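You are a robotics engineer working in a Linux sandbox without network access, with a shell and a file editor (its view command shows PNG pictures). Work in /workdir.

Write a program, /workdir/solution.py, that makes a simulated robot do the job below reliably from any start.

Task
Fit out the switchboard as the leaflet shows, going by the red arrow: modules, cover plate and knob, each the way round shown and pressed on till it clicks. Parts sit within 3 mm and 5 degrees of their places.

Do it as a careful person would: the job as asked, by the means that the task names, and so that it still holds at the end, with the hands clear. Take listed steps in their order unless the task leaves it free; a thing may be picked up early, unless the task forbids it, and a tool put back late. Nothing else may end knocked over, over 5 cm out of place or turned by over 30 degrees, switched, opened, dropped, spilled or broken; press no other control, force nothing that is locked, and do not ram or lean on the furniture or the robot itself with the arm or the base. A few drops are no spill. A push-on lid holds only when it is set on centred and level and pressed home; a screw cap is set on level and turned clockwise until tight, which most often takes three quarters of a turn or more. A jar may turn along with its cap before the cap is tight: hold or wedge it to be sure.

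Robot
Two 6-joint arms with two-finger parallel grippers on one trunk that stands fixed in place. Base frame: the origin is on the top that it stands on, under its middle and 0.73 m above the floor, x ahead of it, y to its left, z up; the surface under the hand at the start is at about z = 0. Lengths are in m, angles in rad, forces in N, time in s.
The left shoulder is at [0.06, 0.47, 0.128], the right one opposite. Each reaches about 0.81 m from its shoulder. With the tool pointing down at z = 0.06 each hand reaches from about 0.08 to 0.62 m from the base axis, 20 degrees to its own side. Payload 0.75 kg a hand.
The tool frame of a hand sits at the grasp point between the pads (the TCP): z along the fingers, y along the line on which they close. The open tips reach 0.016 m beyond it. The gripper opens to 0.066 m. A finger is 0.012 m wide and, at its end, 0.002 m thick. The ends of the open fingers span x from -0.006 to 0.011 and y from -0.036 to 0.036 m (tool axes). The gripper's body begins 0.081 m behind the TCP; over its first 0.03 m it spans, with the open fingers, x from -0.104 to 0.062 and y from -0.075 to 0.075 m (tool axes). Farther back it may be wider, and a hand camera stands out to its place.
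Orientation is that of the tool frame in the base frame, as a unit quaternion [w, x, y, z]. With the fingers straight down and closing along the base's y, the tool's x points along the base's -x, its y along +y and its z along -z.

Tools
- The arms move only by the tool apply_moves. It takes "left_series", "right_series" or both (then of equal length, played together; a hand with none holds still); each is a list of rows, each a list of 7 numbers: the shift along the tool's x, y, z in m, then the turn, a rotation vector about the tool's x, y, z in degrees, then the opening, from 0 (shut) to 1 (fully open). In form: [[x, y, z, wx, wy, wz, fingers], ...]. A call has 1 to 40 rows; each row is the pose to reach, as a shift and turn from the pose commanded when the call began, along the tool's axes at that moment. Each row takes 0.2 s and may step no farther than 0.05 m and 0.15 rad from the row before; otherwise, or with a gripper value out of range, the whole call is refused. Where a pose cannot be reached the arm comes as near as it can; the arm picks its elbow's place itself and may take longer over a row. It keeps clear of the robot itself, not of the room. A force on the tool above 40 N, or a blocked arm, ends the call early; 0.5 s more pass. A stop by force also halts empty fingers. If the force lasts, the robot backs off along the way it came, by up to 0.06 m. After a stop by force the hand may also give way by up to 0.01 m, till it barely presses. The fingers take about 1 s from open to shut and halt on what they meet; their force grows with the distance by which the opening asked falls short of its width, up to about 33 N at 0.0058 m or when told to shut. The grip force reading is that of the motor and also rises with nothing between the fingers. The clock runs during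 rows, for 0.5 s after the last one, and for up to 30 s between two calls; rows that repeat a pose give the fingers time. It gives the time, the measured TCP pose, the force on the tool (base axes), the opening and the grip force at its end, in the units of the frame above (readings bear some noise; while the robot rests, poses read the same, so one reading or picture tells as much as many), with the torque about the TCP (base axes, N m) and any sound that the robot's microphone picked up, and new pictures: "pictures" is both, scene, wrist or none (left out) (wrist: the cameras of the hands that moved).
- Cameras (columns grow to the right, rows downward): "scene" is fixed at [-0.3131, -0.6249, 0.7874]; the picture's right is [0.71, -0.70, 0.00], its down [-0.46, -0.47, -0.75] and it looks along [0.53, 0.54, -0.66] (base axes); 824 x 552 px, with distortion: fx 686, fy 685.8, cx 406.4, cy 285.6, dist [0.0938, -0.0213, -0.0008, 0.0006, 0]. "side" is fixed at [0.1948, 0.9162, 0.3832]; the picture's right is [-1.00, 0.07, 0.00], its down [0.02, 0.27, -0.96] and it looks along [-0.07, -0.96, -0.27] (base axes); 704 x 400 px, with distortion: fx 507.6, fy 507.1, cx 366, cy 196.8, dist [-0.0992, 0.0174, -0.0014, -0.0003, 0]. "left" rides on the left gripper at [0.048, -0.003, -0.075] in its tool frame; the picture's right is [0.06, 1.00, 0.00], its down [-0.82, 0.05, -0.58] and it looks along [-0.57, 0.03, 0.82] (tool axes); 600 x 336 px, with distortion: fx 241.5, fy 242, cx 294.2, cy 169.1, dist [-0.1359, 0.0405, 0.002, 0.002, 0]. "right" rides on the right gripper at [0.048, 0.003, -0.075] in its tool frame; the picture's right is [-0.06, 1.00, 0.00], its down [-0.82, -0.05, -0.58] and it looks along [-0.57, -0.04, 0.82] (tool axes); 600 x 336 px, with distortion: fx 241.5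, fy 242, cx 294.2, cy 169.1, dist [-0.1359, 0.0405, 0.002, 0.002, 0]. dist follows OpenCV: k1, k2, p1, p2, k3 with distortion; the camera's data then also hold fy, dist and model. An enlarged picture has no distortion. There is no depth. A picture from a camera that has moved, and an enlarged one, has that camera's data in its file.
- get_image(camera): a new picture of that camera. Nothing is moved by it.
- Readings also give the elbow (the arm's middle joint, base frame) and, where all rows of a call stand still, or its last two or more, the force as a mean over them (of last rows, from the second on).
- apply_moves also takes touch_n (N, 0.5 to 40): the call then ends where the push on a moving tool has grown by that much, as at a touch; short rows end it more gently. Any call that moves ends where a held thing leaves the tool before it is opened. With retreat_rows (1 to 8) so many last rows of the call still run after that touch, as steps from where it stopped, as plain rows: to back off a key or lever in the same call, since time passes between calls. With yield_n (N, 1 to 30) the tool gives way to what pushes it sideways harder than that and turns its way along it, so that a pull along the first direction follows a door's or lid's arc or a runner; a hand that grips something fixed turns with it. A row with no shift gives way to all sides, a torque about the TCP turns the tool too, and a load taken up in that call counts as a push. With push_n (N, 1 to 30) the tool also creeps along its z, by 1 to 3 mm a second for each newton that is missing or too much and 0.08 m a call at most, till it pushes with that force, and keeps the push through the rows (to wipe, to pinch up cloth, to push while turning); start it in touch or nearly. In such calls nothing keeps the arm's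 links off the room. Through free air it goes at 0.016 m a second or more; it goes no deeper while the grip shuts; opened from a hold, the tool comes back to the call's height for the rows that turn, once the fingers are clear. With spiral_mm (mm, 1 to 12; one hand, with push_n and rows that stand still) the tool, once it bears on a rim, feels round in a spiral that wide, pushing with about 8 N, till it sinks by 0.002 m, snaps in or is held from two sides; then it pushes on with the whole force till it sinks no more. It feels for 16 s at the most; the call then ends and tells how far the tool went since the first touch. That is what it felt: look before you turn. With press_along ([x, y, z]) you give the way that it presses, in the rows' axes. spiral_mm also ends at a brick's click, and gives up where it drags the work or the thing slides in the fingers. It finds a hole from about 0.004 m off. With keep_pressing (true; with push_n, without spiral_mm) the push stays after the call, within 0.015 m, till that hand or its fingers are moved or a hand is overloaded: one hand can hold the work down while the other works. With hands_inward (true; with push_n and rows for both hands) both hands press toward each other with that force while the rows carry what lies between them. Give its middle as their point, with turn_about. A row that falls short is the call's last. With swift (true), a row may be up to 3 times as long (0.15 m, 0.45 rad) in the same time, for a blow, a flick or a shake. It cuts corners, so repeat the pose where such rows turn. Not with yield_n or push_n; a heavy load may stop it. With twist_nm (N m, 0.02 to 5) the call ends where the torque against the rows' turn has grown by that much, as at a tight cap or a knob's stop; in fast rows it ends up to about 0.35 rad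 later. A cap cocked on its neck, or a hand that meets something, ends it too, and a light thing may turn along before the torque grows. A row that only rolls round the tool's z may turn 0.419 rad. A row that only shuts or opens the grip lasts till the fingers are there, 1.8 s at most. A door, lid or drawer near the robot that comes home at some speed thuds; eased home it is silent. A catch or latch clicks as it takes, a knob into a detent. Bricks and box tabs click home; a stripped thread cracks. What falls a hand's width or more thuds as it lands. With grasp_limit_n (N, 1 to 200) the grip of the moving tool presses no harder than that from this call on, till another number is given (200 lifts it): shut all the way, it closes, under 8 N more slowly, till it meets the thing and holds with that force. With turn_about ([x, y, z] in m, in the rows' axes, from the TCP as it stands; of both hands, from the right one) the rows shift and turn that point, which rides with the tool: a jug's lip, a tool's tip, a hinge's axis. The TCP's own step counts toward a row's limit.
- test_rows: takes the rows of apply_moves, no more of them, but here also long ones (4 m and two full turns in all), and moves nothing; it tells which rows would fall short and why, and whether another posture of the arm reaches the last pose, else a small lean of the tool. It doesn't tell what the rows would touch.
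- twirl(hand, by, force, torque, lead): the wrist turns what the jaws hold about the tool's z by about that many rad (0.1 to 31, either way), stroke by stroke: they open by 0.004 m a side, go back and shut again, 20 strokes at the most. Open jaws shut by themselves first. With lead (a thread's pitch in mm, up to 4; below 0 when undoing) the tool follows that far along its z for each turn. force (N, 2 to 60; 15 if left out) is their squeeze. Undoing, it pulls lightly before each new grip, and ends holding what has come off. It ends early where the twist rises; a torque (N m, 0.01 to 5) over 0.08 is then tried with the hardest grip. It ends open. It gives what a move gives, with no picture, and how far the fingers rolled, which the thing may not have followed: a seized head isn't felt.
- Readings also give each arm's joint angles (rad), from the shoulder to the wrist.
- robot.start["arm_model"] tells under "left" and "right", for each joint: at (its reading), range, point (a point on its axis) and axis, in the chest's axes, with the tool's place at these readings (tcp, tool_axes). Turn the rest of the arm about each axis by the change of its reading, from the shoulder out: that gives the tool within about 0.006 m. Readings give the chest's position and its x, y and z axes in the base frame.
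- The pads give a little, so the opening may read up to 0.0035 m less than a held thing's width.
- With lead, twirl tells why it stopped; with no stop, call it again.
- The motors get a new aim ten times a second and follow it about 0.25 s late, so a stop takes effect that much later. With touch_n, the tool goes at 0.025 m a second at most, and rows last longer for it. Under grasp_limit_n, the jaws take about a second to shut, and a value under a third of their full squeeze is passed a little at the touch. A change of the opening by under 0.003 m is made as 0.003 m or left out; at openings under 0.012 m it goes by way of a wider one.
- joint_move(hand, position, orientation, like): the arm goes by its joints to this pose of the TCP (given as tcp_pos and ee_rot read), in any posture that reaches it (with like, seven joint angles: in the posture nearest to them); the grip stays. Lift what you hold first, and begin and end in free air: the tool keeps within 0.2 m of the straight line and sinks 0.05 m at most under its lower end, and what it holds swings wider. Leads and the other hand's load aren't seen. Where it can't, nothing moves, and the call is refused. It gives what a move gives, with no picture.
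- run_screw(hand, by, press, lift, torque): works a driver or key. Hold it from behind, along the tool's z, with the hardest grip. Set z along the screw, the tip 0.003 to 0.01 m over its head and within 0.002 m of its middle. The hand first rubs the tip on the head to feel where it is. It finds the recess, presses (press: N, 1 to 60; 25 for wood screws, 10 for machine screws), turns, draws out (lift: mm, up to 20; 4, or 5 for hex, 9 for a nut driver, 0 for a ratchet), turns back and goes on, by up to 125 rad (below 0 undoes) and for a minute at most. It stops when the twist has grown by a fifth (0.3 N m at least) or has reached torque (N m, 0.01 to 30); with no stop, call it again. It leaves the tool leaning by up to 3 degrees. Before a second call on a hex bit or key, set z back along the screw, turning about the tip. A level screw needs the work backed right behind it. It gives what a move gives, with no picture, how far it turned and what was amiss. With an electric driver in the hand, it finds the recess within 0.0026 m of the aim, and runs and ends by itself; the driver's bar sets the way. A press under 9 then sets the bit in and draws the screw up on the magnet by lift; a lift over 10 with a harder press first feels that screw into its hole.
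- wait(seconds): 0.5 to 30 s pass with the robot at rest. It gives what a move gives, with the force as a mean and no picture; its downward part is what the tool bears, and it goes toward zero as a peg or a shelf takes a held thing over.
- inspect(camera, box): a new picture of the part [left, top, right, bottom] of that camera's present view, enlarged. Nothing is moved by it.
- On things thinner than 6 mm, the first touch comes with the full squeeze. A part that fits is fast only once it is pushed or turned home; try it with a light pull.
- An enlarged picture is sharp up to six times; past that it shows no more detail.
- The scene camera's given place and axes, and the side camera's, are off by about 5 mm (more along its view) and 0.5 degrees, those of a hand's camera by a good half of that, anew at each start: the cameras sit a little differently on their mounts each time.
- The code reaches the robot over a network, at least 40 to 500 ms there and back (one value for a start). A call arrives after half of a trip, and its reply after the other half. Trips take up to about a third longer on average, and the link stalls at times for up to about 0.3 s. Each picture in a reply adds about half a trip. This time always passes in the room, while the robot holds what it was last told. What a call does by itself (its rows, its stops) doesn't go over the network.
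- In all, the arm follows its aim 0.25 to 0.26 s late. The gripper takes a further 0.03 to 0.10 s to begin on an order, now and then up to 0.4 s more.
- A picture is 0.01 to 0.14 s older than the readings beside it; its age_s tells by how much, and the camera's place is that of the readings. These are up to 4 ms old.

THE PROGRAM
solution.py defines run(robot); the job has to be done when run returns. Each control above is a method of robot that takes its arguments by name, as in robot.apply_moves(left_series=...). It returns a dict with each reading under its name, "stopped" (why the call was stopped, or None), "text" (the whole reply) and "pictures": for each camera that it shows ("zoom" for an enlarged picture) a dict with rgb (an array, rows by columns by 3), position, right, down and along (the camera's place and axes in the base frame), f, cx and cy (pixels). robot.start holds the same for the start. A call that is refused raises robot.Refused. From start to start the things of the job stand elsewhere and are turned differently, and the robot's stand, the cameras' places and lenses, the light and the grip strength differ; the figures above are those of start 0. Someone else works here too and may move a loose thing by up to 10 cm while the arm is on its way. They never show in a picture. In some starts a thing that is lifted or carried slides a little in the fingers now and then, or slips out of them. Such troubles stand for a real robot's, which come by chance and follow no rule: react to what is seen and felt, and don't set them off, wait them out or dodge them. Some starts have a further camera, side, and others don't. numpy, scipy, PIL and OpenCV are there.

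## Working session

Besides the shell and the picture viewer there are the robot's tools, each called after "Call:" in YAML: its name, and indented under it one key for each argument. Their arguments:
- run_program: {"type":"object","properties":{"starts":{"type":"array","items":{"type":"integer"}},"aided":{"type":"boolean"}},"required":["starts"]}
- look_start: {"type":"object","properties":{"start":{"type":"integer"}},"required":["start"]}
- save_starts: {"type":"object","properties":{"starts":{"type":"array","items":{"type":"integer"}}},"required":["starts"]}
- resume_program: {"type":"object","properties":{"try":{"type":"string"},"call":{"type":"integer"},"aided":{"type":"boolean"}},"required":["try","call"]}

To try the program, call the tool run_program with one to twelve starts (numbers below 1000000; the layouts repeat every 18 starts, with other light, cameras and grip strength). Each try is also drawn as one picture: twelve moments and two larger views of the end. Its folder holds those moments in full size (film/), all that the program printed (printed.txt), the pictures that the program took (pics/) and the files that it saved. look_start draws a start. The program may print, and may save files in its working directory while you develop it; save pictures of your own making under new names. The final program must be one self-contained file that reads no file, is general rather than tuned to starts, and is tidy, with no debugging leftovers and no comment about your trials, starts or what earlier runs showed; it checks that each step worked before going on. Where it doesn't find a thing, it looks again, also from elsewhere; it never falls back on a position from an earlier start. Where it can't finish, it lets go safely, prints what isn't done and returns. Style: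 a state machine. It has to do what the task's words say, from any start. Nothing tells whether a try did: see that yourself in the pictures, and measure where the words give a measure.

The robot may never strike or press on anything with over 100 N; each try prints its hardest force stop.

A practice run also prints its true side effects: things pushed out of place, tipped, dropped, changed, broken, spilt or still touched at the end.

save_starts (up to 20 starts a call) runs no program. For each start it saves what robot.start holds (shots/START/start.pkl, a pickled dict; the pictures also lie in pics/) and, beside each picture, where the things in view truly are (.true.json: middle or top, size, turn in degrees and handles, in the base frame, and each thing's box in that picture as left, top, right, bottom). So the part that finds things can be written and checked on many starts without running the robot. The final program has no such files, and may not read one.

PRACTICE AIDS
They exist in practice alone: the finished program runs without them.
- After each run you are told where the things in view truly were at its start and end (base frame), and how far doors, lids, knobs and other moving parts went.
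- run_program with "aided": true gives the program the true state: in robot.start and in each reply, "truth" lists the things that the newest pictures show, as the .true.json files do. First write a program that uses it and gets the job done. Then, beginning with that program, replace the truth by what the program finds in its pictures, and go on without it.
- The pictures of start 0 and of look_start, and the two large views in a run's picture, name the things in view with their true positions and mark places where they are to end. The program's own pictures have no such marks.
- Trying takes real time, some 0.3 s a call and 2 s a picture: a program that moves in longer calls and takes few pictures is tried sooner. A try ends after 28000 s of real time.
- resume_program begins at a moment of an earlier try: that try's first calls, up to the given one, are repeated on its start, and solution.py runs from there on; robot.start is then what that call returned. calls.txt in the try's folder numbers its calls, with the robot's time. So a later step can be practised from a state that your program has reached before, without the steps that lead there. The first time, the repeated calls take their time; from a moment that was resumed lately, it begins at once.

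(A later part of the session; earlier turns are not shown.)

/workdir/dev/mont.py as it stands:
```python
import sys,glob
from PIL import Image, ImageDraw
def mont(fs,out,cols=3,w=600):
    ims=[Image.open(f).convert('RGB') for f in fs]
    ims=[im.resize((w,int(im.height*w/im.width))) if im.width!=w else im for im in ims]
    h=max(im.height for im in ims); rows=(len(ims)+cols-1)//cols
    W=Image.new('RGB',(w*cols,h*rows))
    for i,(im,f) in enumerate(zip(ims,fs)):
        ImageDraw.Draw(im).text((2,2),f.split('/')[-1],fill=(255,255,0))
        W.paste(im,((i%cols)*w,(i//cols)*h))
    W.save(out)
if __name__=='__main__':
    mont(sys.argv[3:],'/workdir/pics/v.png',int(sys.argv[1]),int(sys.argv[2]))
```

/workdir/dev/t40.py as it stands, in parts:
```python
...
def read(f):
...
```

```bash
cd /workdir; grep -n "blank" runs/034_start188/trace.txt | head -12 | cut -c1-220; n=$(grep -n "^approach blank" runs/034_start188/trace.txt | head -1 | cut -d: -f1); sed -n "$((n-2)),$((n+75))p" runs/034_start188/trace.txt | cut -c1-200
```

```text
192:   search 72 blank [290.0 -120.0 3.0] p1 n7 1s 0.74 [374.5 -138.3 10.8] y10 t122 | 0.74 [375.0 -151.9 10.3] y-6 t122
193:approach blank call 355 t 512
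195:   search 73 blank [387.0 -138.0 -0.0] p1 n8 1s 
196:dismiss blank call 366 t 527
198:   search 75 blank [160.0 -400.0 3.0] p1 n1 0s 0.61 [190.2 -347.7 29.6] y-91 t2 | 0.57 [209.6 -348.2 29.9] y-91 t2
199:approach blank call 407 t 576
201:   search 76 blank [190.0 -347.0 -1.0] p1 n1 0s 0.56 [194.8 -339.9 28.0] y-89 t2
202:grasp blank call 412 t 581
205:   see 77 blank q0.67 v1.00 [1.1 0.1 2.4] [6.9 0.7 0.5]
207:   see 78 blank q0.62 v1.00 [-2.0 -1.1 -4.1] [8.6 1.4 0.2]
208:grasp blank call 418 t 585
211:   see 79 blank q0.62 v1.00 [3.0 -1.2 7.4] [0.0 -0.6 -0.2]
   off [-0.1 -0.0 -0.5 0.7 -0.5 0.1]
   search 72 blank [290.0 -120.0 3.0] p1 n7 1s 0.74 [374.5 -138.3 10.8] y10 t122 | 0.74 [375.0 -151.9 10.3] y-6 t122
approach blank call 355 t 512
   plan right 0.4s bench [367.4 -427.1 11.5] y60 t83 w45/58 z[0.5 0.09 -0.86] x[-0.9 -0.0 -0.5]
   search 73 blank [387.0 -138.0 -0.0] p1 n8 1s 
dismiss blank call 366 t 527
   see 74 base q0.86 v0.91 [2.7 -1.3 -0.7] [-0.2 -0.1 -0.5]
   search 75 blank [160.0 -400.0 3.0] p1 n1 0s 0.61 [190.2 -347.7 29.6] y-91 t2 | 0.57 [209.6 -348.2 29.9] y-91 t2
approach blank call 407 t 576
   plan right 0.2s seat w45/58 z[-0.01 0.0 -1.0] x[-0.0 -1.0 0.0]
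   search 76 blank [190.0 -347.0 -1.0] p1 n1 0s 0.56 [194.8 -339.9 28.0] y-89 t2
grasp blank call 412 t 581
   plan right 0.5s seat w45/58 z[0.0 0.0 -1.0] x[0.0 -1.0 0.0]
   settle [0.7 -0.8 -0.4] [1.0 2.0 -0.0]
   see 77 blank q0.67 v1.00 [1.1 0.1 2.4] [6.9 0.7 0.5]
   settle [1.1 0.7 1.1] [3.0 4.0 1.0]
   see 78 blank q0.62 v1.00 [-2.0 -1.1 -4.1] [8.6 1.4 0.2]
grasp blank call 418 t 585
   plan right 0.4s seat w45/58 z[-0.04 -0.0 -1.0] x[0.0 -1.0 0.0]
   settle [0.2 0.1 0.7] [-2.0 -1.0 -2.0]
   see 79 blank q0.62 v1.00 [3.0 -1.2 7.4] [0.0 -0.6 -0.2]
   settle [0.3 0.5 -0.5] [1.0 1.0 2.0]
   see 80 blank q0.67 v1.00 [-0.2 0.4 -1.4] [-1.0 -0.1 0.0]
   settle [0.9 0.1 0.3] [0.0 -1.0 5.0]
   grip 0.0 0.0
   grip 59.0 59.4
TROUBLE the fingers missed the blank ['grasp:1756']
   truth [229.0 305.0 19.0] y-90 t0
recover blank call 428 t 597
   grip 66.0 66.1
lose blank call 432 t 602
   search 81 blank [198.0 -337.0 3.0] p1 n7 1s 0.61 [182.7 -229.2 28.0] y173 t101
approach blank call 436 t 606
   plan right 0.3s bench [360.0 -454.6 23.7] y0 t76 w17/31 z[-0.08 0.01 -1.0] x[-0.1 -1.0 -0.0]
   search 82 blank [181.0 -244.0 5.0] p1 n8 1s 0.61 [182.9 -226.1 19.6] y180 t0
grasp blank call 441 t 610
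   plan right 0.2s None
TROUBLE there is no way to take the blank ['grasp:1733']
   truth [229.0 305.0 19.0] y-90 t0
recover blank call 442 t 612
   grip 66.0 66.1
approach blank call 446 t 614
   plan left 0.0s None
   plan right 0.2s None
   search 83 blank [183.0 -226.0 -5.0] p1 n1 0s 
   search 84 blank [183.0 -226.0 -5.0] p1 n1 0s 0.72 [183.3 -248.4 20.3] y-1 t0 | 0.68 [183.6 -229.4 20.6] y-1 t0 | 0.68 [183.9 -214.1 21.1] y179 t0
approach blank call 454 t 621
   plan left 0.0s None
   plan right 0.1s None
   search 85 blank [183.0 -248.0 -5.0] p1 n1 0s 
dismiss blank call 462 t 627
   search 86 blank [183.0 -248.0 3.0] p1 n7 1s 0.68 [183.7 -234.6 4.0] y-1 t172
approach blank call 466 t 630
   plan right 0.9s bench [367.5 -427.1 9.9] y60 t95 w35/49 z[-0.6 0.11 -0.79] x[-0.8 -0.1 0.6]
   search 87 blank [183.0 -236.0 1.0] p1 n8 1s 
dismiss blank call 475 t 641
   search 88 blank [198.0 -337.0 3.0] p1 n7 1s 0.58 [180.7 -240.2 28.8] y177 t21
   search 89 blank [198.0 -337.0 3.0] p1 n46 2s 0.65 [193.1 -343.5 30.3] y89 t23
approach blank call 481 t 652
   plan right 0.1s seat w45/58 z[-0.33 -0.02 -0.94] x[0.1 -1.0 0.0]
   search 90 blank [188.0 -340.0 -5.0] p1 n8 0s 
dismiss blank call 489 t 659
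   search 91 blank [188.0 -340.0 3.0] p1 n7 0s 0.60 [214.1 -313.9 9.5] y-90 t153
approach blank call 493 t 662
   plan right 0.3s bench [367.4 -427.1 11.5] y60 t83 w35/49 z[0.15 -0.52 -0.84] x[-0.2 -0.9 0.5]
   search 92 blank [210.0 -320.0 0.0] p1 n8 0s 
   search 93 blank [210.0 -320.0 0.0] p1 n8 0s 0.63 [178.3 -309.7 2.5] y-2 t176
approach blank call 501 t 669
   plan right 0.4s bench [427.5 -497.1 9.9] y-120 t95 w35/49 z[0.6 0.03 -0.8] x[0.8 -0.1 0.6]
   search 94 blank [178.0 -311.0 1.0] p1 n8 0s 
   search 95 blank [178.0 -311.0 1.0] p1 n8 0s 0.61 [194.3 -339.5 33.9] y88 t5
approach blank call 510 t 678
   plan right 0.1s seat w45/58 z[-0.08 0.0 -1.0] x[-0.0 -1.0 -0.0]
   search 96 blank [193.0 -339.0 2.0] p1 n8 1s 0.71 [192.6 -342.4 33.1] y90 t8
grasp blank call 515 t 683
   plan right 0.6s seat w45/58 z[-0.02 0.0 -1.0] x[-0.0 -1.0 -0.0]
   settle [-0.1 -1.1 -0.4] [0.0 -1.0 -2.0]
   see 97 blank q0.66 v1.00 [0.0 1.3 -2.4] [0.6 0.0 0.3]
```

```bash
cd /workdir; n=$(grep -n "DROP" runs/034_start201/trace.txt | tail -1 | cut -d: -f1); sed -n "$((n)),$((n+60))p" runs/034_start201/trace.txt | cut -c1-200
```

```text
   DROP switch [-34.9 37.0 40.1] y0 t0
TROUBLE test drop ['insert:1815', 'descend:826']
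   truth [221.0 32.0 69.0] y-90 t57 [314.0 245.0 21.0] y-90 t0 [221.0 62.0 59.0] y-90 t0 [229.0 245.0 21.0] y-90 t0
recover switch call 133 t 185
   grip 66.0 65.9
press switch call 137 t 188
   see 33 base q0.87 v0.66 [0.2 -0.2 -0.1] [0.1 -0.1 0.1]
   off None
the switch is not in its seat
lose switch call 141 t 191
approach switch call 141 t 191
   plan left 0.1s seat w45/58 z[0.0 -0.0 -1.0] x[0.0 1.0 0.0]
   search 34 switch [227.0 242.0 3.0] p1 n1 0s 0.91 [227.8 241.6 33.7] y-90 t0
grasp switch call 147 t 196
   plan left 0.5s seat w45/58 z[0.0 0.0 -1.0] x[-0.0 1.0 0.0]
   settle [-0.7 0.8 -1.2] [-4.0 5.0 -1.0]
   see 35 switch q0.88 v1.00 [-0.0 -0.2 -0.4] [-0.3 0.1 0.0]
   settle [0.6 -1.1 2.4] [1.0 -1.0 3.0]
   see 36 switch q0.86 v1.00 [0.1 -0.1 0.4] [0.1 -0.0 -0.1]
   settle [-1.1 0.2 -0.5] [1.0 -1.0 3.0]
   grip 0.0 43.8
   see 37 switch q0.96 v0.79 [-0.0 -0.3 0.1] [-0.7 -0.0 0.2]
insert switch call 157 t 206
   see 38 switch q0.86 v0.79 [0.0 0.1 -0.1] [-0.3 -0.0 0.1]
   see 39 base q0.86 v0.55 [-0.1 -0.0 -0.0] [-0.1 0.1 -0.0]
   descend 1.0 [4.8 0.2 22.1] [0.7 -1.8 -0.5] F[0.0 -2.0 19.0]
TROUBLE something is in the way of the switch ['insert:1812']
   truth [221.0 30.0 70.0] y-90 t72 [314.0 245.0 20.0] y-90 t0 [221.0 62.0 59.0] y-90 t0 [221.0 35.0 99.0] y-90 t2
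recover switch call 167 t 223
set_down switch call 170 t 228
   see 40 switch q0.86 v0.79 [-0.0 -0.0 0.0] [0.1 -0.4 0.1]
   settle [0.3 0.1 0.4] [1.0 -0.0 3.0]
   grip 59.0 58.9
approach switch call 184 t 247
   plan left 0.1s seat w45/58 z[-0.0 0.0 -1.0] x[-1.0 -0.0 0.0]
   search 41 switch [362.0 440.0 -1.0] p1 n1 0s 0.90 [362.0 441.0 29.3] y0 t1
grasp switch call 188 t 250
   plan left 0.3s seat w45/58 z[0.0 0.0 -1.0] x[-1.0 -0.0 0.0]
   settle [-0.2 0.0 -0.4] [-5.0 0.0 0.0]
   see 42 switch q0.91 v1.00 [0.2 -0.5 0.0] [-0.1 0.1 -0.1]
   settle [1.0 -0.3 1.7] [1.0 1.0 3.0]
   see 43 switch q0.87 v1.00 [-0.1 -0.4 -0.1] [-0.1 0.0 -0.1]
   settle [-0.5 0.4 -0.3] [2.0 -1.0 3.0]
   grip 0.0 43.8
   see 44 switch q0.89 v0.79 [0.4 -0.1 0.8] [1.0 -0.8 0.2]
insert switch call 198 t 259
   see 45 switch q0.85 v0.79 [0.0 -0.0 -0.0] [0.2 0.0 0.0]
   see 46 base q0.86 v0.56 [-0.1 0.1 -0.1] [0.0 0.0 -0.1]
   descend 1.0 [5.0 0.1 22.3] [0.6 -1.8 -0.2] F[1.0 -4.0 18.0]
TROUBLE something is in the way of the switch ['insert:1812']
   truth [221.0 30.0 70.0] y-90 t72 [314.0 245.0 20.0] y-90 t0 [221.0 61.0 59.0] y-90 t0 [221.0 34.0 99.0] y-90 t1
recover switch call 208 t 276
set_down switch call 211 t 280
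   see 47 switch q0.86 v0.79 [-0.0 -0.0 0.0] [-0.0 -0.1 -0.0]
   settle [1.1 -0.2 -0.5] [1.0 -0.0 3.0]
   grip 59.0 58.9
approach switch call 225 t 300
   plan left 0.1s seat w45/58 z[0.0 -0.0 -1.0] x[-1.0 -0.0 0.0]
   search 48 switch [361.0 440.0 -0.0] p1 n1 0s 0.90 [360.9 440.8 29.6] y1 t1
grasp switch call 229 t 302
   plan left 0.4s seat w45/58 z[0.0 0.0 -1.0] x[-1.0 -0.0 0.0]
```

```bash
cd /workdir; sed -n 1,22p runs/034_start188/trace.txt | cut -c1-200; ls runs/034_start188/d0{07,08,09,10,11,72,75,76}*; python3 dev/mont.py 2 800 runs/034_start188/d0{08,72,75,76}*
```

```text
get_ready switch call 0 t 0
find_base switch call 6 t 12
   search 1 base [290.0 120.0 4.0] p1 n1 0s 0.93 [189.7 -0.6 55.9] y-90 t0
   see 2 base q0.92 v0.98 [-0.5 0.6 0.9] [-0.0 -0.2 -0.0]
   see 3 base q0.91 v0.95 [-8.4 -10.9 5.1] [-2.3 -0.3 2.4]
   see 4 base q0.96 v0.59 [0.3 0.2 0.3] [-0.1 0.3 0.2]
   see 5 base q0.86 v0.96 [20.7 4.6 1.5] [-0.9 -1.8 -2.0]
   see 6 base q0.89 v0.64 [-1.3 0.9 1.1] [0.1 0.0 0.2]
   search 7 switch [290.0 120.0 3.0] p1 n1 0s 0.92 [306.5 176.5 33.5] y-90 t1 | 0.92 [306.5 236.4 33.5] y-90 t1 | 0.92 [221.5 176.5 33.6] y-90 t0 | 0.90 [221.6 236.4 33.5] y-90 t0
   search 8 plate [290.0 -120.0 15.0] p1 n1 1s 0.64 [257.5 -224.0 23.2] y90 t1
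   search 9 regulator [50.0 120.0 3.0] p1 n1 1s 0.87 [131.6 171.6 33.9] y-90 t0
   search 10 charger [50.0 -120.0 3.0] p1 n1 1s 0.89 [102.2 -190.5 31.1] y90 t1
   search 11 socket [50.0 360.0 3.0] p1 n1 1s 0.90 [131.7 251.4 33.5] y-90 t0
approach regulator call 46 t 96
   plan left 0.2s seat w45/58 z[-0.01 -0.17 -0.98] x[0.0 1.0 -0.2]
   search 12 regulator [132.0 172.0 4.0] p1 n1 0s 0.97 [131.6 170.7 33.4] y-90 t0
grasp regulator call 52 t 104
   plan left 0.5s seat w45/58 z[0.0 -0.17 -0.98] x[-0.0 1.0 -0.2]
   settle [0.6 -0.5 -0.2] [1.0 -6.0 -2.0]
   see 13 regulator q0.92 v1.00 [1.1 0.3 1.8] [-0.2 0.1 0.2]
   settle [-0.6 -0.4 -0.4] [0.0 -0.0 3.0]
   see 14 regulator q0.91 v1.00 [0.7 0.2 -0.1] [0.1 0.0 -0.0]
runs/034_start188/d007_search_switch.jpg
runs/034_start188/d008_search_plate.jpg
runs/034_start188/d009_search_regulator.jpg
runs/034_start188/d010_search_charger.jpg
runs/034_start188/d011_search_socket.jpg
runs/034_start188/d072_search_blank.jpg
runs/034_start188/d075_search_blank.jpg
runs/034_start188/d076_search_blank.jpg
```

View /workdir/pics/v.png

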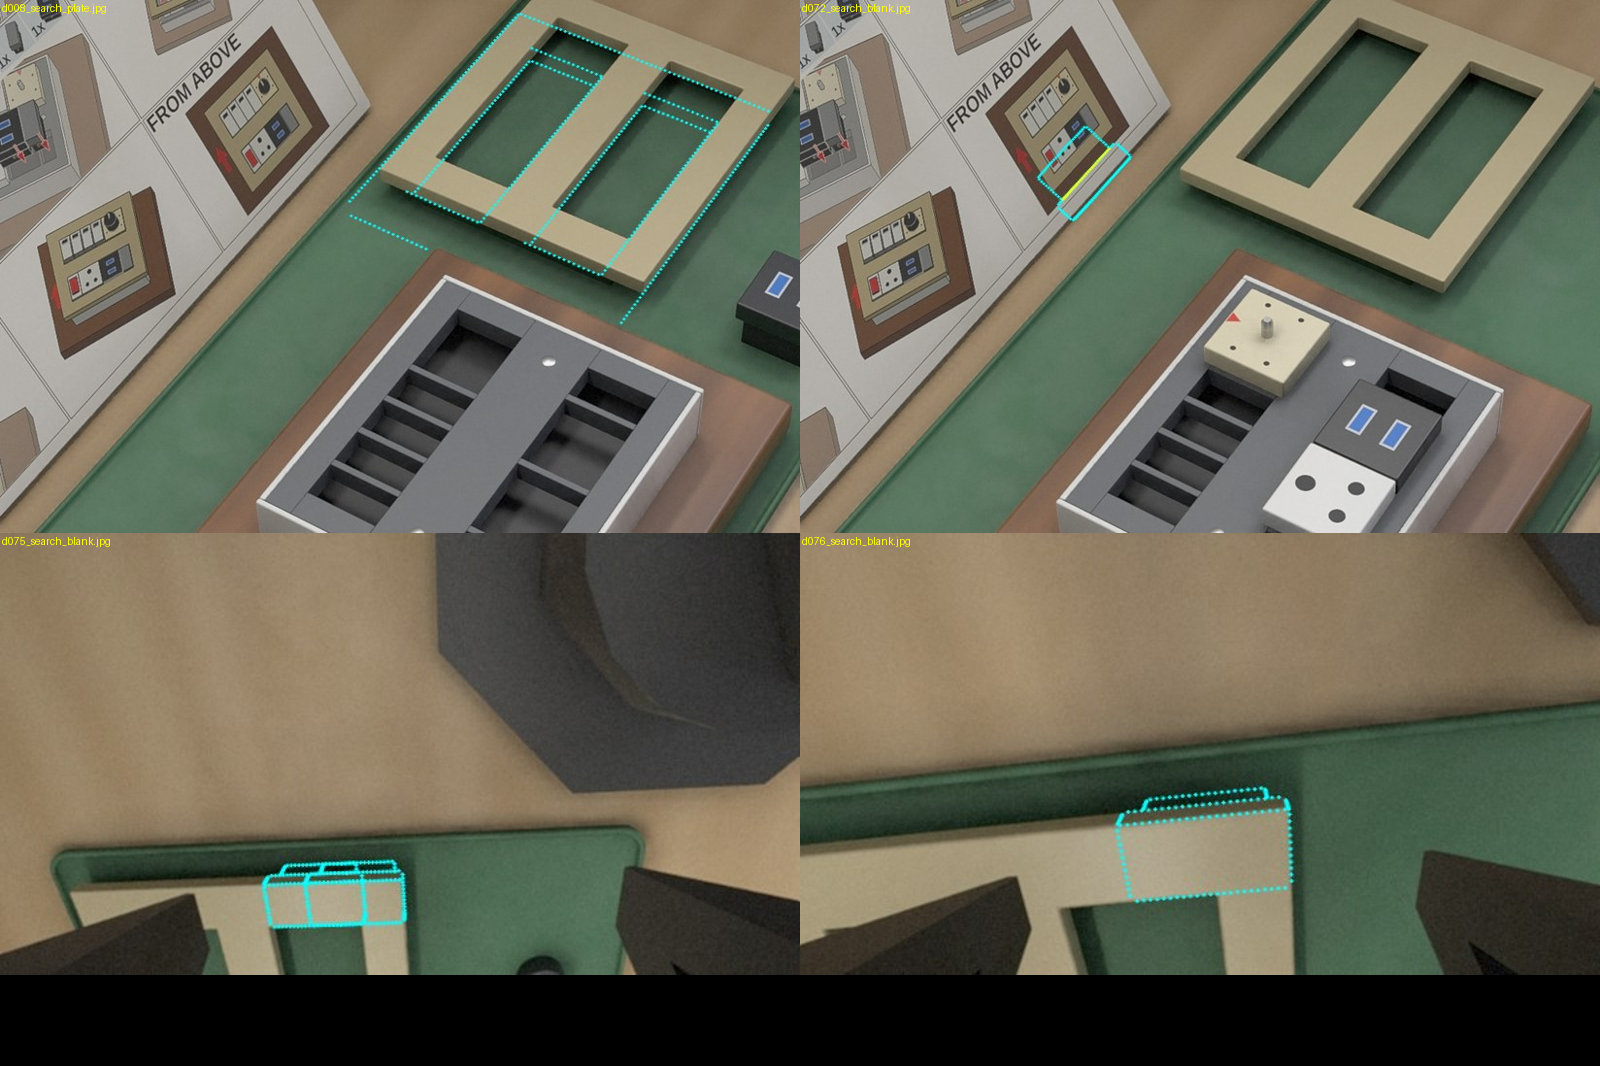

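```bash
cd /workdir; cat > dev/t43.py <<'E'
import glob,re,numpy as np,collections
S=collections.defaultdict(list)
for f in sorted(glob.glob('/workdir/runs/02[3-9]_*/trace.txt')+glob.glob('/workdir/runs/03*/trace.txt')+glob.glob('/workdir/runs/04*/trace.txt')):
    L=open(f).read().split('\n'); state=None; pend=[]; first=True
    for l in L:
        if l and not l.startswith((' ','TROUBLE')):
            w=l.split()
            if len(w)>2 and w[2]=='call':
                state=w[0]
                if state=='approach': first=False
                if state in('insert','set_down'):
                    for k,v in pend: S[k].append((v,f.split('/')[3]))
                if state not in ('grasp',): pend=[]
        m=re.match(r'\s+search \d+ (\w+) \[.*?\] p(\d) n(\d+) \d+s (.*)',l)
        if m and m.group(4):
            qs=[(float(x.split()[0]),int(x.split()[-1][1:])) for x in m.group(4).split(' | ')]
            if state=='approach': pend=[(('approach',m.group(1),'up' if qs[0][1]<6 else 'tilt'),qs[0][0])]
            if first and state=='find_base': S[('survey',m.group(1),'up')]+=[(q,f.split('/')[3]) for q,t in qs]
        m=re.match(r'\s+see \d+ (\w+) q([\d.]+) v1.00',l)
        if m and state=='grasp' and pend: pend.append((('grasp',m.group(1),pend[0][0][2]),float(m.group(2))))
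for k in sorted(S):
    v=np.array([x[0] for x in S[k]]); print(k,len(v),np.percentile(v,[0,2,10,50,90]).round(2),[x for x in sorted(S[k])[:3]])
E
python3 dev/t43.py; ls runs/034_start188/pics | head -20
```

```text
('approach', 'blank', 'tilt') 3 [0.77 0.77 0.79 0.85 0.87] [(0.77, '027_start17'), (0.85, '026_start9'), (0.87, '027_start11')]
('approach', 'blank', 'up') 51 [0.56 0.66 0.79 0.84 0.92] [(0.56, '024_start0'), (0.66, '024_start5'), (0.72, '026_start10')]
('approach', 'charger', 'up') 46 [0.77 0.77 0.84 0.92 0.96] [(0.77, '034_start188'), (0.77, '034_start206'), (0.82, '033_start158')]
('approach', 'drum', 'tilt') 4 [0.95 0.95 0.95 0.96 0.98] [(0.95, '027_start13'), (0.95, '029_start99'), (0.97, '029_start33')]
('approach', 'indicator', 'tilt') 4 [0.68 0.69 0.73 0.88 0.93] [(0.68, '034_start191'), (0.84, '027_start17'), (0.92, '027_start17')]
('approach', 'indicator', 'up') 45 [0.83 0.84 0.87 0.9  0.93] [(0.83, '027_start17'), (0.84, '023_start2'), (0.85, '024_start2')]
('approach', 'knob', 'tilt') 6 [0.81 0.82 0.86 0.96 1.  ] [(0.81, '026_start4'), (0.92, '026_start14'), (0.95, '026_start14')]
('approach', 'knob', 'up') 46 [0.74 0.84 0.87 0.93 0.98] [(0.74, '026_start10'), (0.85, '026_start4'), (0.85, '029_start40')]
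('approach', 'plate', 'tilt') 3 [0.83 0.83 0.84 0.89 0.91] [(0.83, '027_start11'), (0.89, '026_start7'), (0.92, '029_start19')]
('approach', 'plate', 'up') 44 [0.74 0.75 0.88 0.97 0.98] [(0.74, '027_start17'), (0.75, '032_start123'), (0.83, '032_start115')]
('approach', 'regulator', 'tilt') 1 [0.91 0.91 0.91 0.91 0.91] [(0.91, '029_start40')]
('approach', 'regulator', 'up') 55 [0.76 0.8  0.85 0.92 0.97] [(0.76, '032_start120'), (0.8, '024_start12'), (0.8, '028_start66')]
('approach', 'socket', 'tilt') 1 [0.98 0.98 0.98 0.98 0.98] [(0.98, '023_start2')]
('approach', 'socket', 'up') 48 [0.82 0.83 0.86 0.92 0.94] [(0.82, '027_start1'), (0.83, '024_start2'), (0.84, '026_start1')]
('approach', 'switch', 'tilt') 49 [0.64 0.64 0.73 0.87 0.91] [(0.64, '026_start1'), (0.64, '029_start40'), (0.69, '033_start149')]
('approach', 'switch', 'up') 195 [0.55 0.69 0.83 0.9  0.94] [(0.55, '029_start40'), (0.67, '032_start105'), (0.68, '029_start33')]
('grasp', 'blank', 'tilt') 6 [0.83 0.83 0.84 0.87 0.96] [(0.83, '026_start9'), (0.86, '026_start9'), (0.86, '027_start17')]
('grasp', 'blank', 'up') 102 [0.61 0.62 0.69 0.8  0.87] [(0.61, '026_start14'), (0.62, '024_start5'), (0.62, '033_start158')]
('grasp', 'charger', 'up') 92 [0.72 0.79 0.88 0.92 0.97] [(0.72, '026_start7'), (0.73, '026_start7'), (0.8, '034_start206')]
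('grasp', 'drum', 'tilt') 9 [0.84 0.85 0.9  0.96 0.98] [(0.84, '027_start13'), (0.91, '027_start13'), (0.94, '029_start99')]
('grasp', 'indicator', 'tilt') 8 [0.6  0.63 0.74 0.82 0.9 ] [(0.6, '034_start191'), (0.8, '027_start17'), (0.81, '027_start17')]
('grasp', 'indicator', 'up') 90 [0.86 0.86 0.88 0.91 0.93] [(0.86, '024_start2'), (0.86, '026_start1'), (0.86, '027_start1')]
('grasp', 'knob', 'tilt') 12 [0.72 0.74 0.82 0.89 0.95] [(0.72, '026_start4'), (0.82, '026_start14'), (0.86, '026_start14')]
('grasp', 'knob', 'up') 92 [0.73 0.83 0.91 0.95 0.99] [(0.73, '026_start10'), (0.79, '026_start10'), (0.84, '029_start40')]
('grasp', 'regulator', 'tilt') 2 [0.56 0.56 0.56 0.56 0.57] [(0.56, '029_start40'), (0.57, '029_start40')]
('grasp', 'regulator', 'up') 110 [0.63 0.79 0.82 0.9  0.93] [(0.63, '029_start40'), (0.68, '029_start40'), (0.79, '026_start14')]
('grasp', 'socket', 'tilt') 2 [0.9  0.9  0.9  0.92 0.93] [(0.9, '023_start2'), (0.93, '023_start2')]
('grasp', 'socket', 'up') 96 [0.83 0.85 0.86 0.9  0.93] [(0.83, '027_start1'), (0.84, '026_start1'), (0.85, '023_start2')]
('grasp', 'switch', 'tilt') 102 [0.54 0.58 0.67 0.83 0.88] [(0.54, '029_start40'), (0.57, '024_start0'), (0.58, '026_start1')]
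('grasp', 'switch', 'up') 390 [0.53 0.64 0.8  0.88 0.92] [(0.53, '026_start1'), (0.57, '033_start136'), (0.62, '026_start10')]
('survey', 'base', 'up') 55 [0.62 0.81 0.86 0.92 0.95] [(0.62, '027_start13'), (0.81, '026_start10'), (0.83, '027_start8')]
('survey', 'blank', 'up') 51 [0.64 0.74 0.8  0.86 0.94] [(0.64, '027_start15'), (0.74, '023_start5'), (0.75, '024_start5')]
('survey', 'charger', 'up') 47 [0.62 0.73 0.83 0.9  0.94] [(0.62, '024_start16'), (0.74, '032_start128'), (0.8, '024_start9')]
('survey', 'indicator', 'up') 66 [0.55 0.56 0.58 0.91 0.96] [(0.55, '033_start171'), (0.56, '033_start139'), (0.57, '027_start8')]
('survey', 'knob', 'up') 48 [0.65 0.65 0.78 0.94 0.98] [(0.65, '032_start110'), (0.65, '032_start120'), (0.67, '029_start82')]
('survey', 'plate', 'up') 60 [0.62 0.63 0.63 0.9  0.96] [(0.62, '027_start17'), (0.63, '023_start5'), (0.63, '024_start5')]
('survey', 'regulator', 'up') 54 [0.75 0.86 0.88 0.93 0.95] [(0.75, '034_start193'), (0.86, '033_start160'), (0.87, '024_start12')]
('survey', 'socket', 'up') 51 [0.62 0.75 0.9  0.94 0.98] [(0.62, '026_start4'), (0.75, '026_start1'), (0.77, '027_start1')]
('survey', 'switch', 'up') 294 [0.56 0.62 0.82 0.93 0.95] [(0.56, '024_start12'), (0.57, '023_start2'), (0.58, '024_start2')]
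000_left.json
000_left.png
000_right.json
000_right.png
000_scene.json
000_scene.png
000_side.json
000_side.png
003_zoom.json
003_zoom.png
007_zoom.json
007_zoom.png
009_zoom.json
009_zoom.png
012_zoom.json
012_zoom.png
018_zoom.json
018_zoom.png
023_zoom.json
023_zoom.png
```

View /workdir/runs/034_start188/pics/000_scene.png

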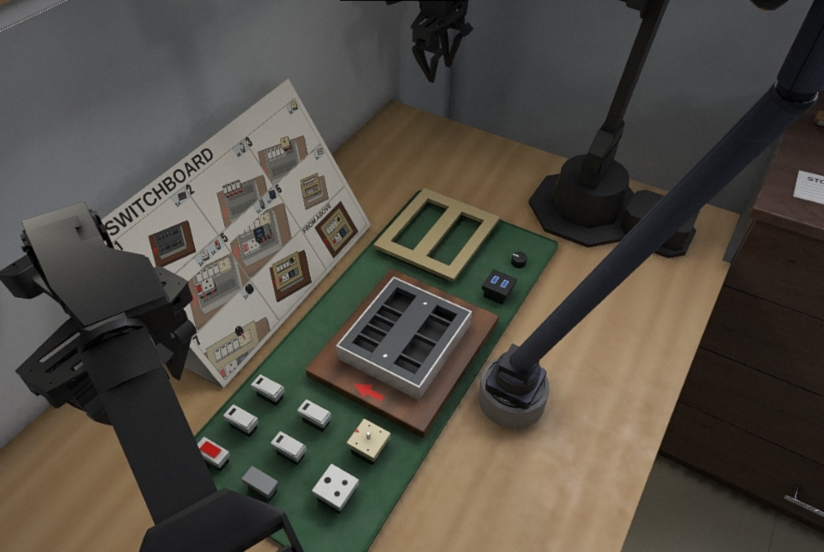

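```bash
cd /workdir; for f in runs/03[2-4]*/trace.txt runs/02[89]*/trace.txt; do n=$(grep -n "^approach" $f | head -1 | cut -d: -f1); echo "$f $(head -$n $f | grep search | awk '{printf "%s:%s ", $3, $10}')"; done | cut -c6-220
```

```text
032_start105/trace.txt base:0.90 switch:0.94 plate:0.67 switch:0.89 indicator:0.92 blank:0.83 regulator:0.94 charger:0.94 socket:0.93 knob:0.91 switch:0.95 switch:0.95 
032_start110/trace.txt base:0.86 switch:0.92 plate:0.91 switch:0.92 indicator:0.95 blank:0.93 regulator:0.88 charger:0.97 socket:0.95 knob:0.65 switch:0.92 switch:0.92 
032_start115/trace.txt base:0.95 switch:0.94 plate:0.92 switch:0.93 indicator:0.89 blank:0.84 regulator:0.93 charger:0.92 socket:0.95 knob:0.96 switch:0.68 
032_start120/trace.txt base:0.88 switch:0.95 plate:0.93 indicator:0.89 blank:0.80 regulator:0.91 socket:0.93 knob:0.65 
032_start123/trace.txt base:0.92 switch:0.93 plate:0.96 switch:0.93 indicator:0.94 blank:0.92 regulator:0.94 charger:0.85 socket:0.94 knob:0.89 switch:0.59 switch:0.94 
032_start128/trace.txt base:0.95 switch:0.92 plate:0.94 switch:0.88 indicator:0.93 blank:0.80 regulator:0.92 charger:0.74 socket:0.95 knob:0.96 switch:0.91 
033_start129/trace.txt base:0.89 switch:0.94 indicator:0.91 blank:0.80 regulator:0.96 charger:0.87 socket:0.92 knob:0.95 
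033_start134/trace.txt base:0.95 switch:0.95 plate:0.64 indicator:0.92 blank:0.85 regulator:0.93 charger:0.93 socket:0.92 knob:0.96 
033_start136/trace.txt base:0.96 switch:0.95 plate:0.95 switch:0.94 indicator:0.89 blank:0.86 regulator:0.92 charger:0.93 socket:0.96 knob:0.95 switch:0.83 
033_start139/trace.txt base:0.95 switch:0.94 plate:0.70 indicator:0.93 blank:0.92 regulator:0.95 charger:0.93 socket:0.98 knob:0.95 
033_start149/trace.txt base:0.93 switch:0.91 plate:0.93 indicator:0.88 blank:0.85 regulator:0.89 charger:0.92 socket:0.91 knob:0.95 
033_start158/trace.txt base:0.94 switch:0.93 plate:0.96 switch:0.91 indicator:0.87 blank:0.81 regulator:0.93 charger:0.88 socket:0.88 knob:0.97 
033_start160/trace.txt base:0.93 switch:0.93 plate:0.97 switch:0.84 indicator:0.91 blank:0.76 regulator:0.86 charger:0.93 socket:0.92 knob:0.92 
033_start171/trace.txt base:0.91 switch:0.92 plate:0.96 switch:0.91 indicator:0.94 blank:0.85 regulator:0.91 charger:0.90 knob:0.99 socket:0.91 switch:0.86 
034_start183/trace.txt base:0.93 switch:0.96 plate:0.67 indicator:0.91 blank:0.90 regulator:0.95 charger:0.85 socket:0.98 knob:0.95 
034_start188/trace.txt base:0.93 switch:0.92 plate:0.64 regulator:0.87 charger:0.89 socket:0.90 
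034_start191/trace.txt base:0.83 switch:0.92 plate:0.93 indicator:0.93 blank:0.92 regulator:0.88 knob:0.81 socket:0.90 
034_start193/trace.txt base:0.93 switch:0.90 plate:0.96 indicator:0.97 blank:0.97 regulator:0.75 charger:0.91 socket:0.95 knob:0.95 
034_start201/trace.txt base:0.95 switch:0.95 plate:0.88 indicator:0.96 blank:0.92 regulator:0.95 charger:0.88 socket:0.97 knob:0.94 
034_start206/trace.txt base:0.93 switch:0.94 indicator:0.98 blank:0.90 plate:0.92 regulator:0.95 charger:0.91 socket:0.97 knob:0.94 
028_start11/trace.txt base:0.94 switch:0.93 plate:0.67 indicator:0.96 blank:0.90 regulator:0.95 charger:0.89 knob:0.99 socket:0.98 
028_start20/trace.txt base:0.93 switch:0.93 switch:0.92 indicator:0.97 blank:0.90 regulator:0.94 charger:0.95 socket:0.95 knob:0.90 switch:0.93 switch:0.93 
028_start33/trace.txt base:0.92 switch:0.92 plate:0.93 switch:0.94 indicator:0.89 blank:0.81 regulator:0.95 charger:0.93 socket:0.98 knob:0.99 switch:0.69 
028_start53/trace.txt base:0.86 switch:0.95 plate:0.93 switch:0.93 indicator:0.95 blank:0.86 regulator:0.93 charger:0.96 knob:0.98 switch:0.95 switch:0.96 switch:0.93 switch:0.95 switch:0.63 
028_start66/trace.txt base:0.94 switch:0.92 plate:0.96 indicator:0.94 blank:0.83 regulator:0.89 charger:0.94 socket:0.93 knob:0.76 
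028_start88/trace.txt base:0.88 switch:0.92 plate:0.91 switch:0.94 indicator:0.97 blank:0.95 regulator:0.92 socket:0.93 knob:0.94 
029_start19/trace.txt base:0.93 switch:0.94 switch:0.92 indicator:0.96 blank:0.91 regulator:0.95 charger:0.89 socket:0.96 knob:0.90 switch:0.94 switch:0.94 
029_start33/trace.txt base:0.92 switch:0.92 plate:0.93 switch:0.94 indicator:0.88 blank:0.81 regulator:0.95 charger:0.93 socket:0.98 knob:0.99 switch:0.70 
029_start40/trace.txt base:0.93 switch:0.94 plate:0.95 switch:0.93 indicator:0.93 blank:0.89 regulator:0.94 charger:0.91 socket:0.98 knob:0.94 switch:0.94 switch:0.94 
029_start61/trace.txt base:0.90 switch:0.95 switch:0.95 indicator:0.96 blank:0.83 regulator:0.95 charger:0.87 socket:0.96 knob:0.95 switch:0.95 switch:0.95 
029_start82/trace.txt base:0.92 switch:0.92 plate:0.95 switch:0.91 indicator:0.87 blank:0.80 regulator:0.89 charger:0.85 socket:0.92 knob:0.67 switch:0.92 switch:0.84 
029_start99/trace.txt base:0.86 switch:0.94 plate:0.66 switch:0.94 indicator:0.91 blank:0.80 regulator:0.93 charger:0.90 socket:0.91 knob:0.82 switch:0.94 switch:0.94 
```

```bash
cd /workdir; ls runs/034_start188/pics/*zoom.png | head -22 | tail -9; python3 dev/mont.py 3 600 $(ls runs/034_start188/pics/*zoom.png | head -19 | tail -9)
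```

```text
runs/034_start188/pics/050_zoom.png
runs/034_start188/pics/053_zoom.png
runs/034_start188/pics/055_zoom.png
runs/034_start188/pics/058_zoom.png
runs/034_start188/pics/065_zoom.png
runs/034_start188/pics/070_zoom.png
runs/034_start188/pics/072_zoom.png
runs/034_start188/pics/077_zoom.png
runs/034_start188/pics/082_zoom.png
```

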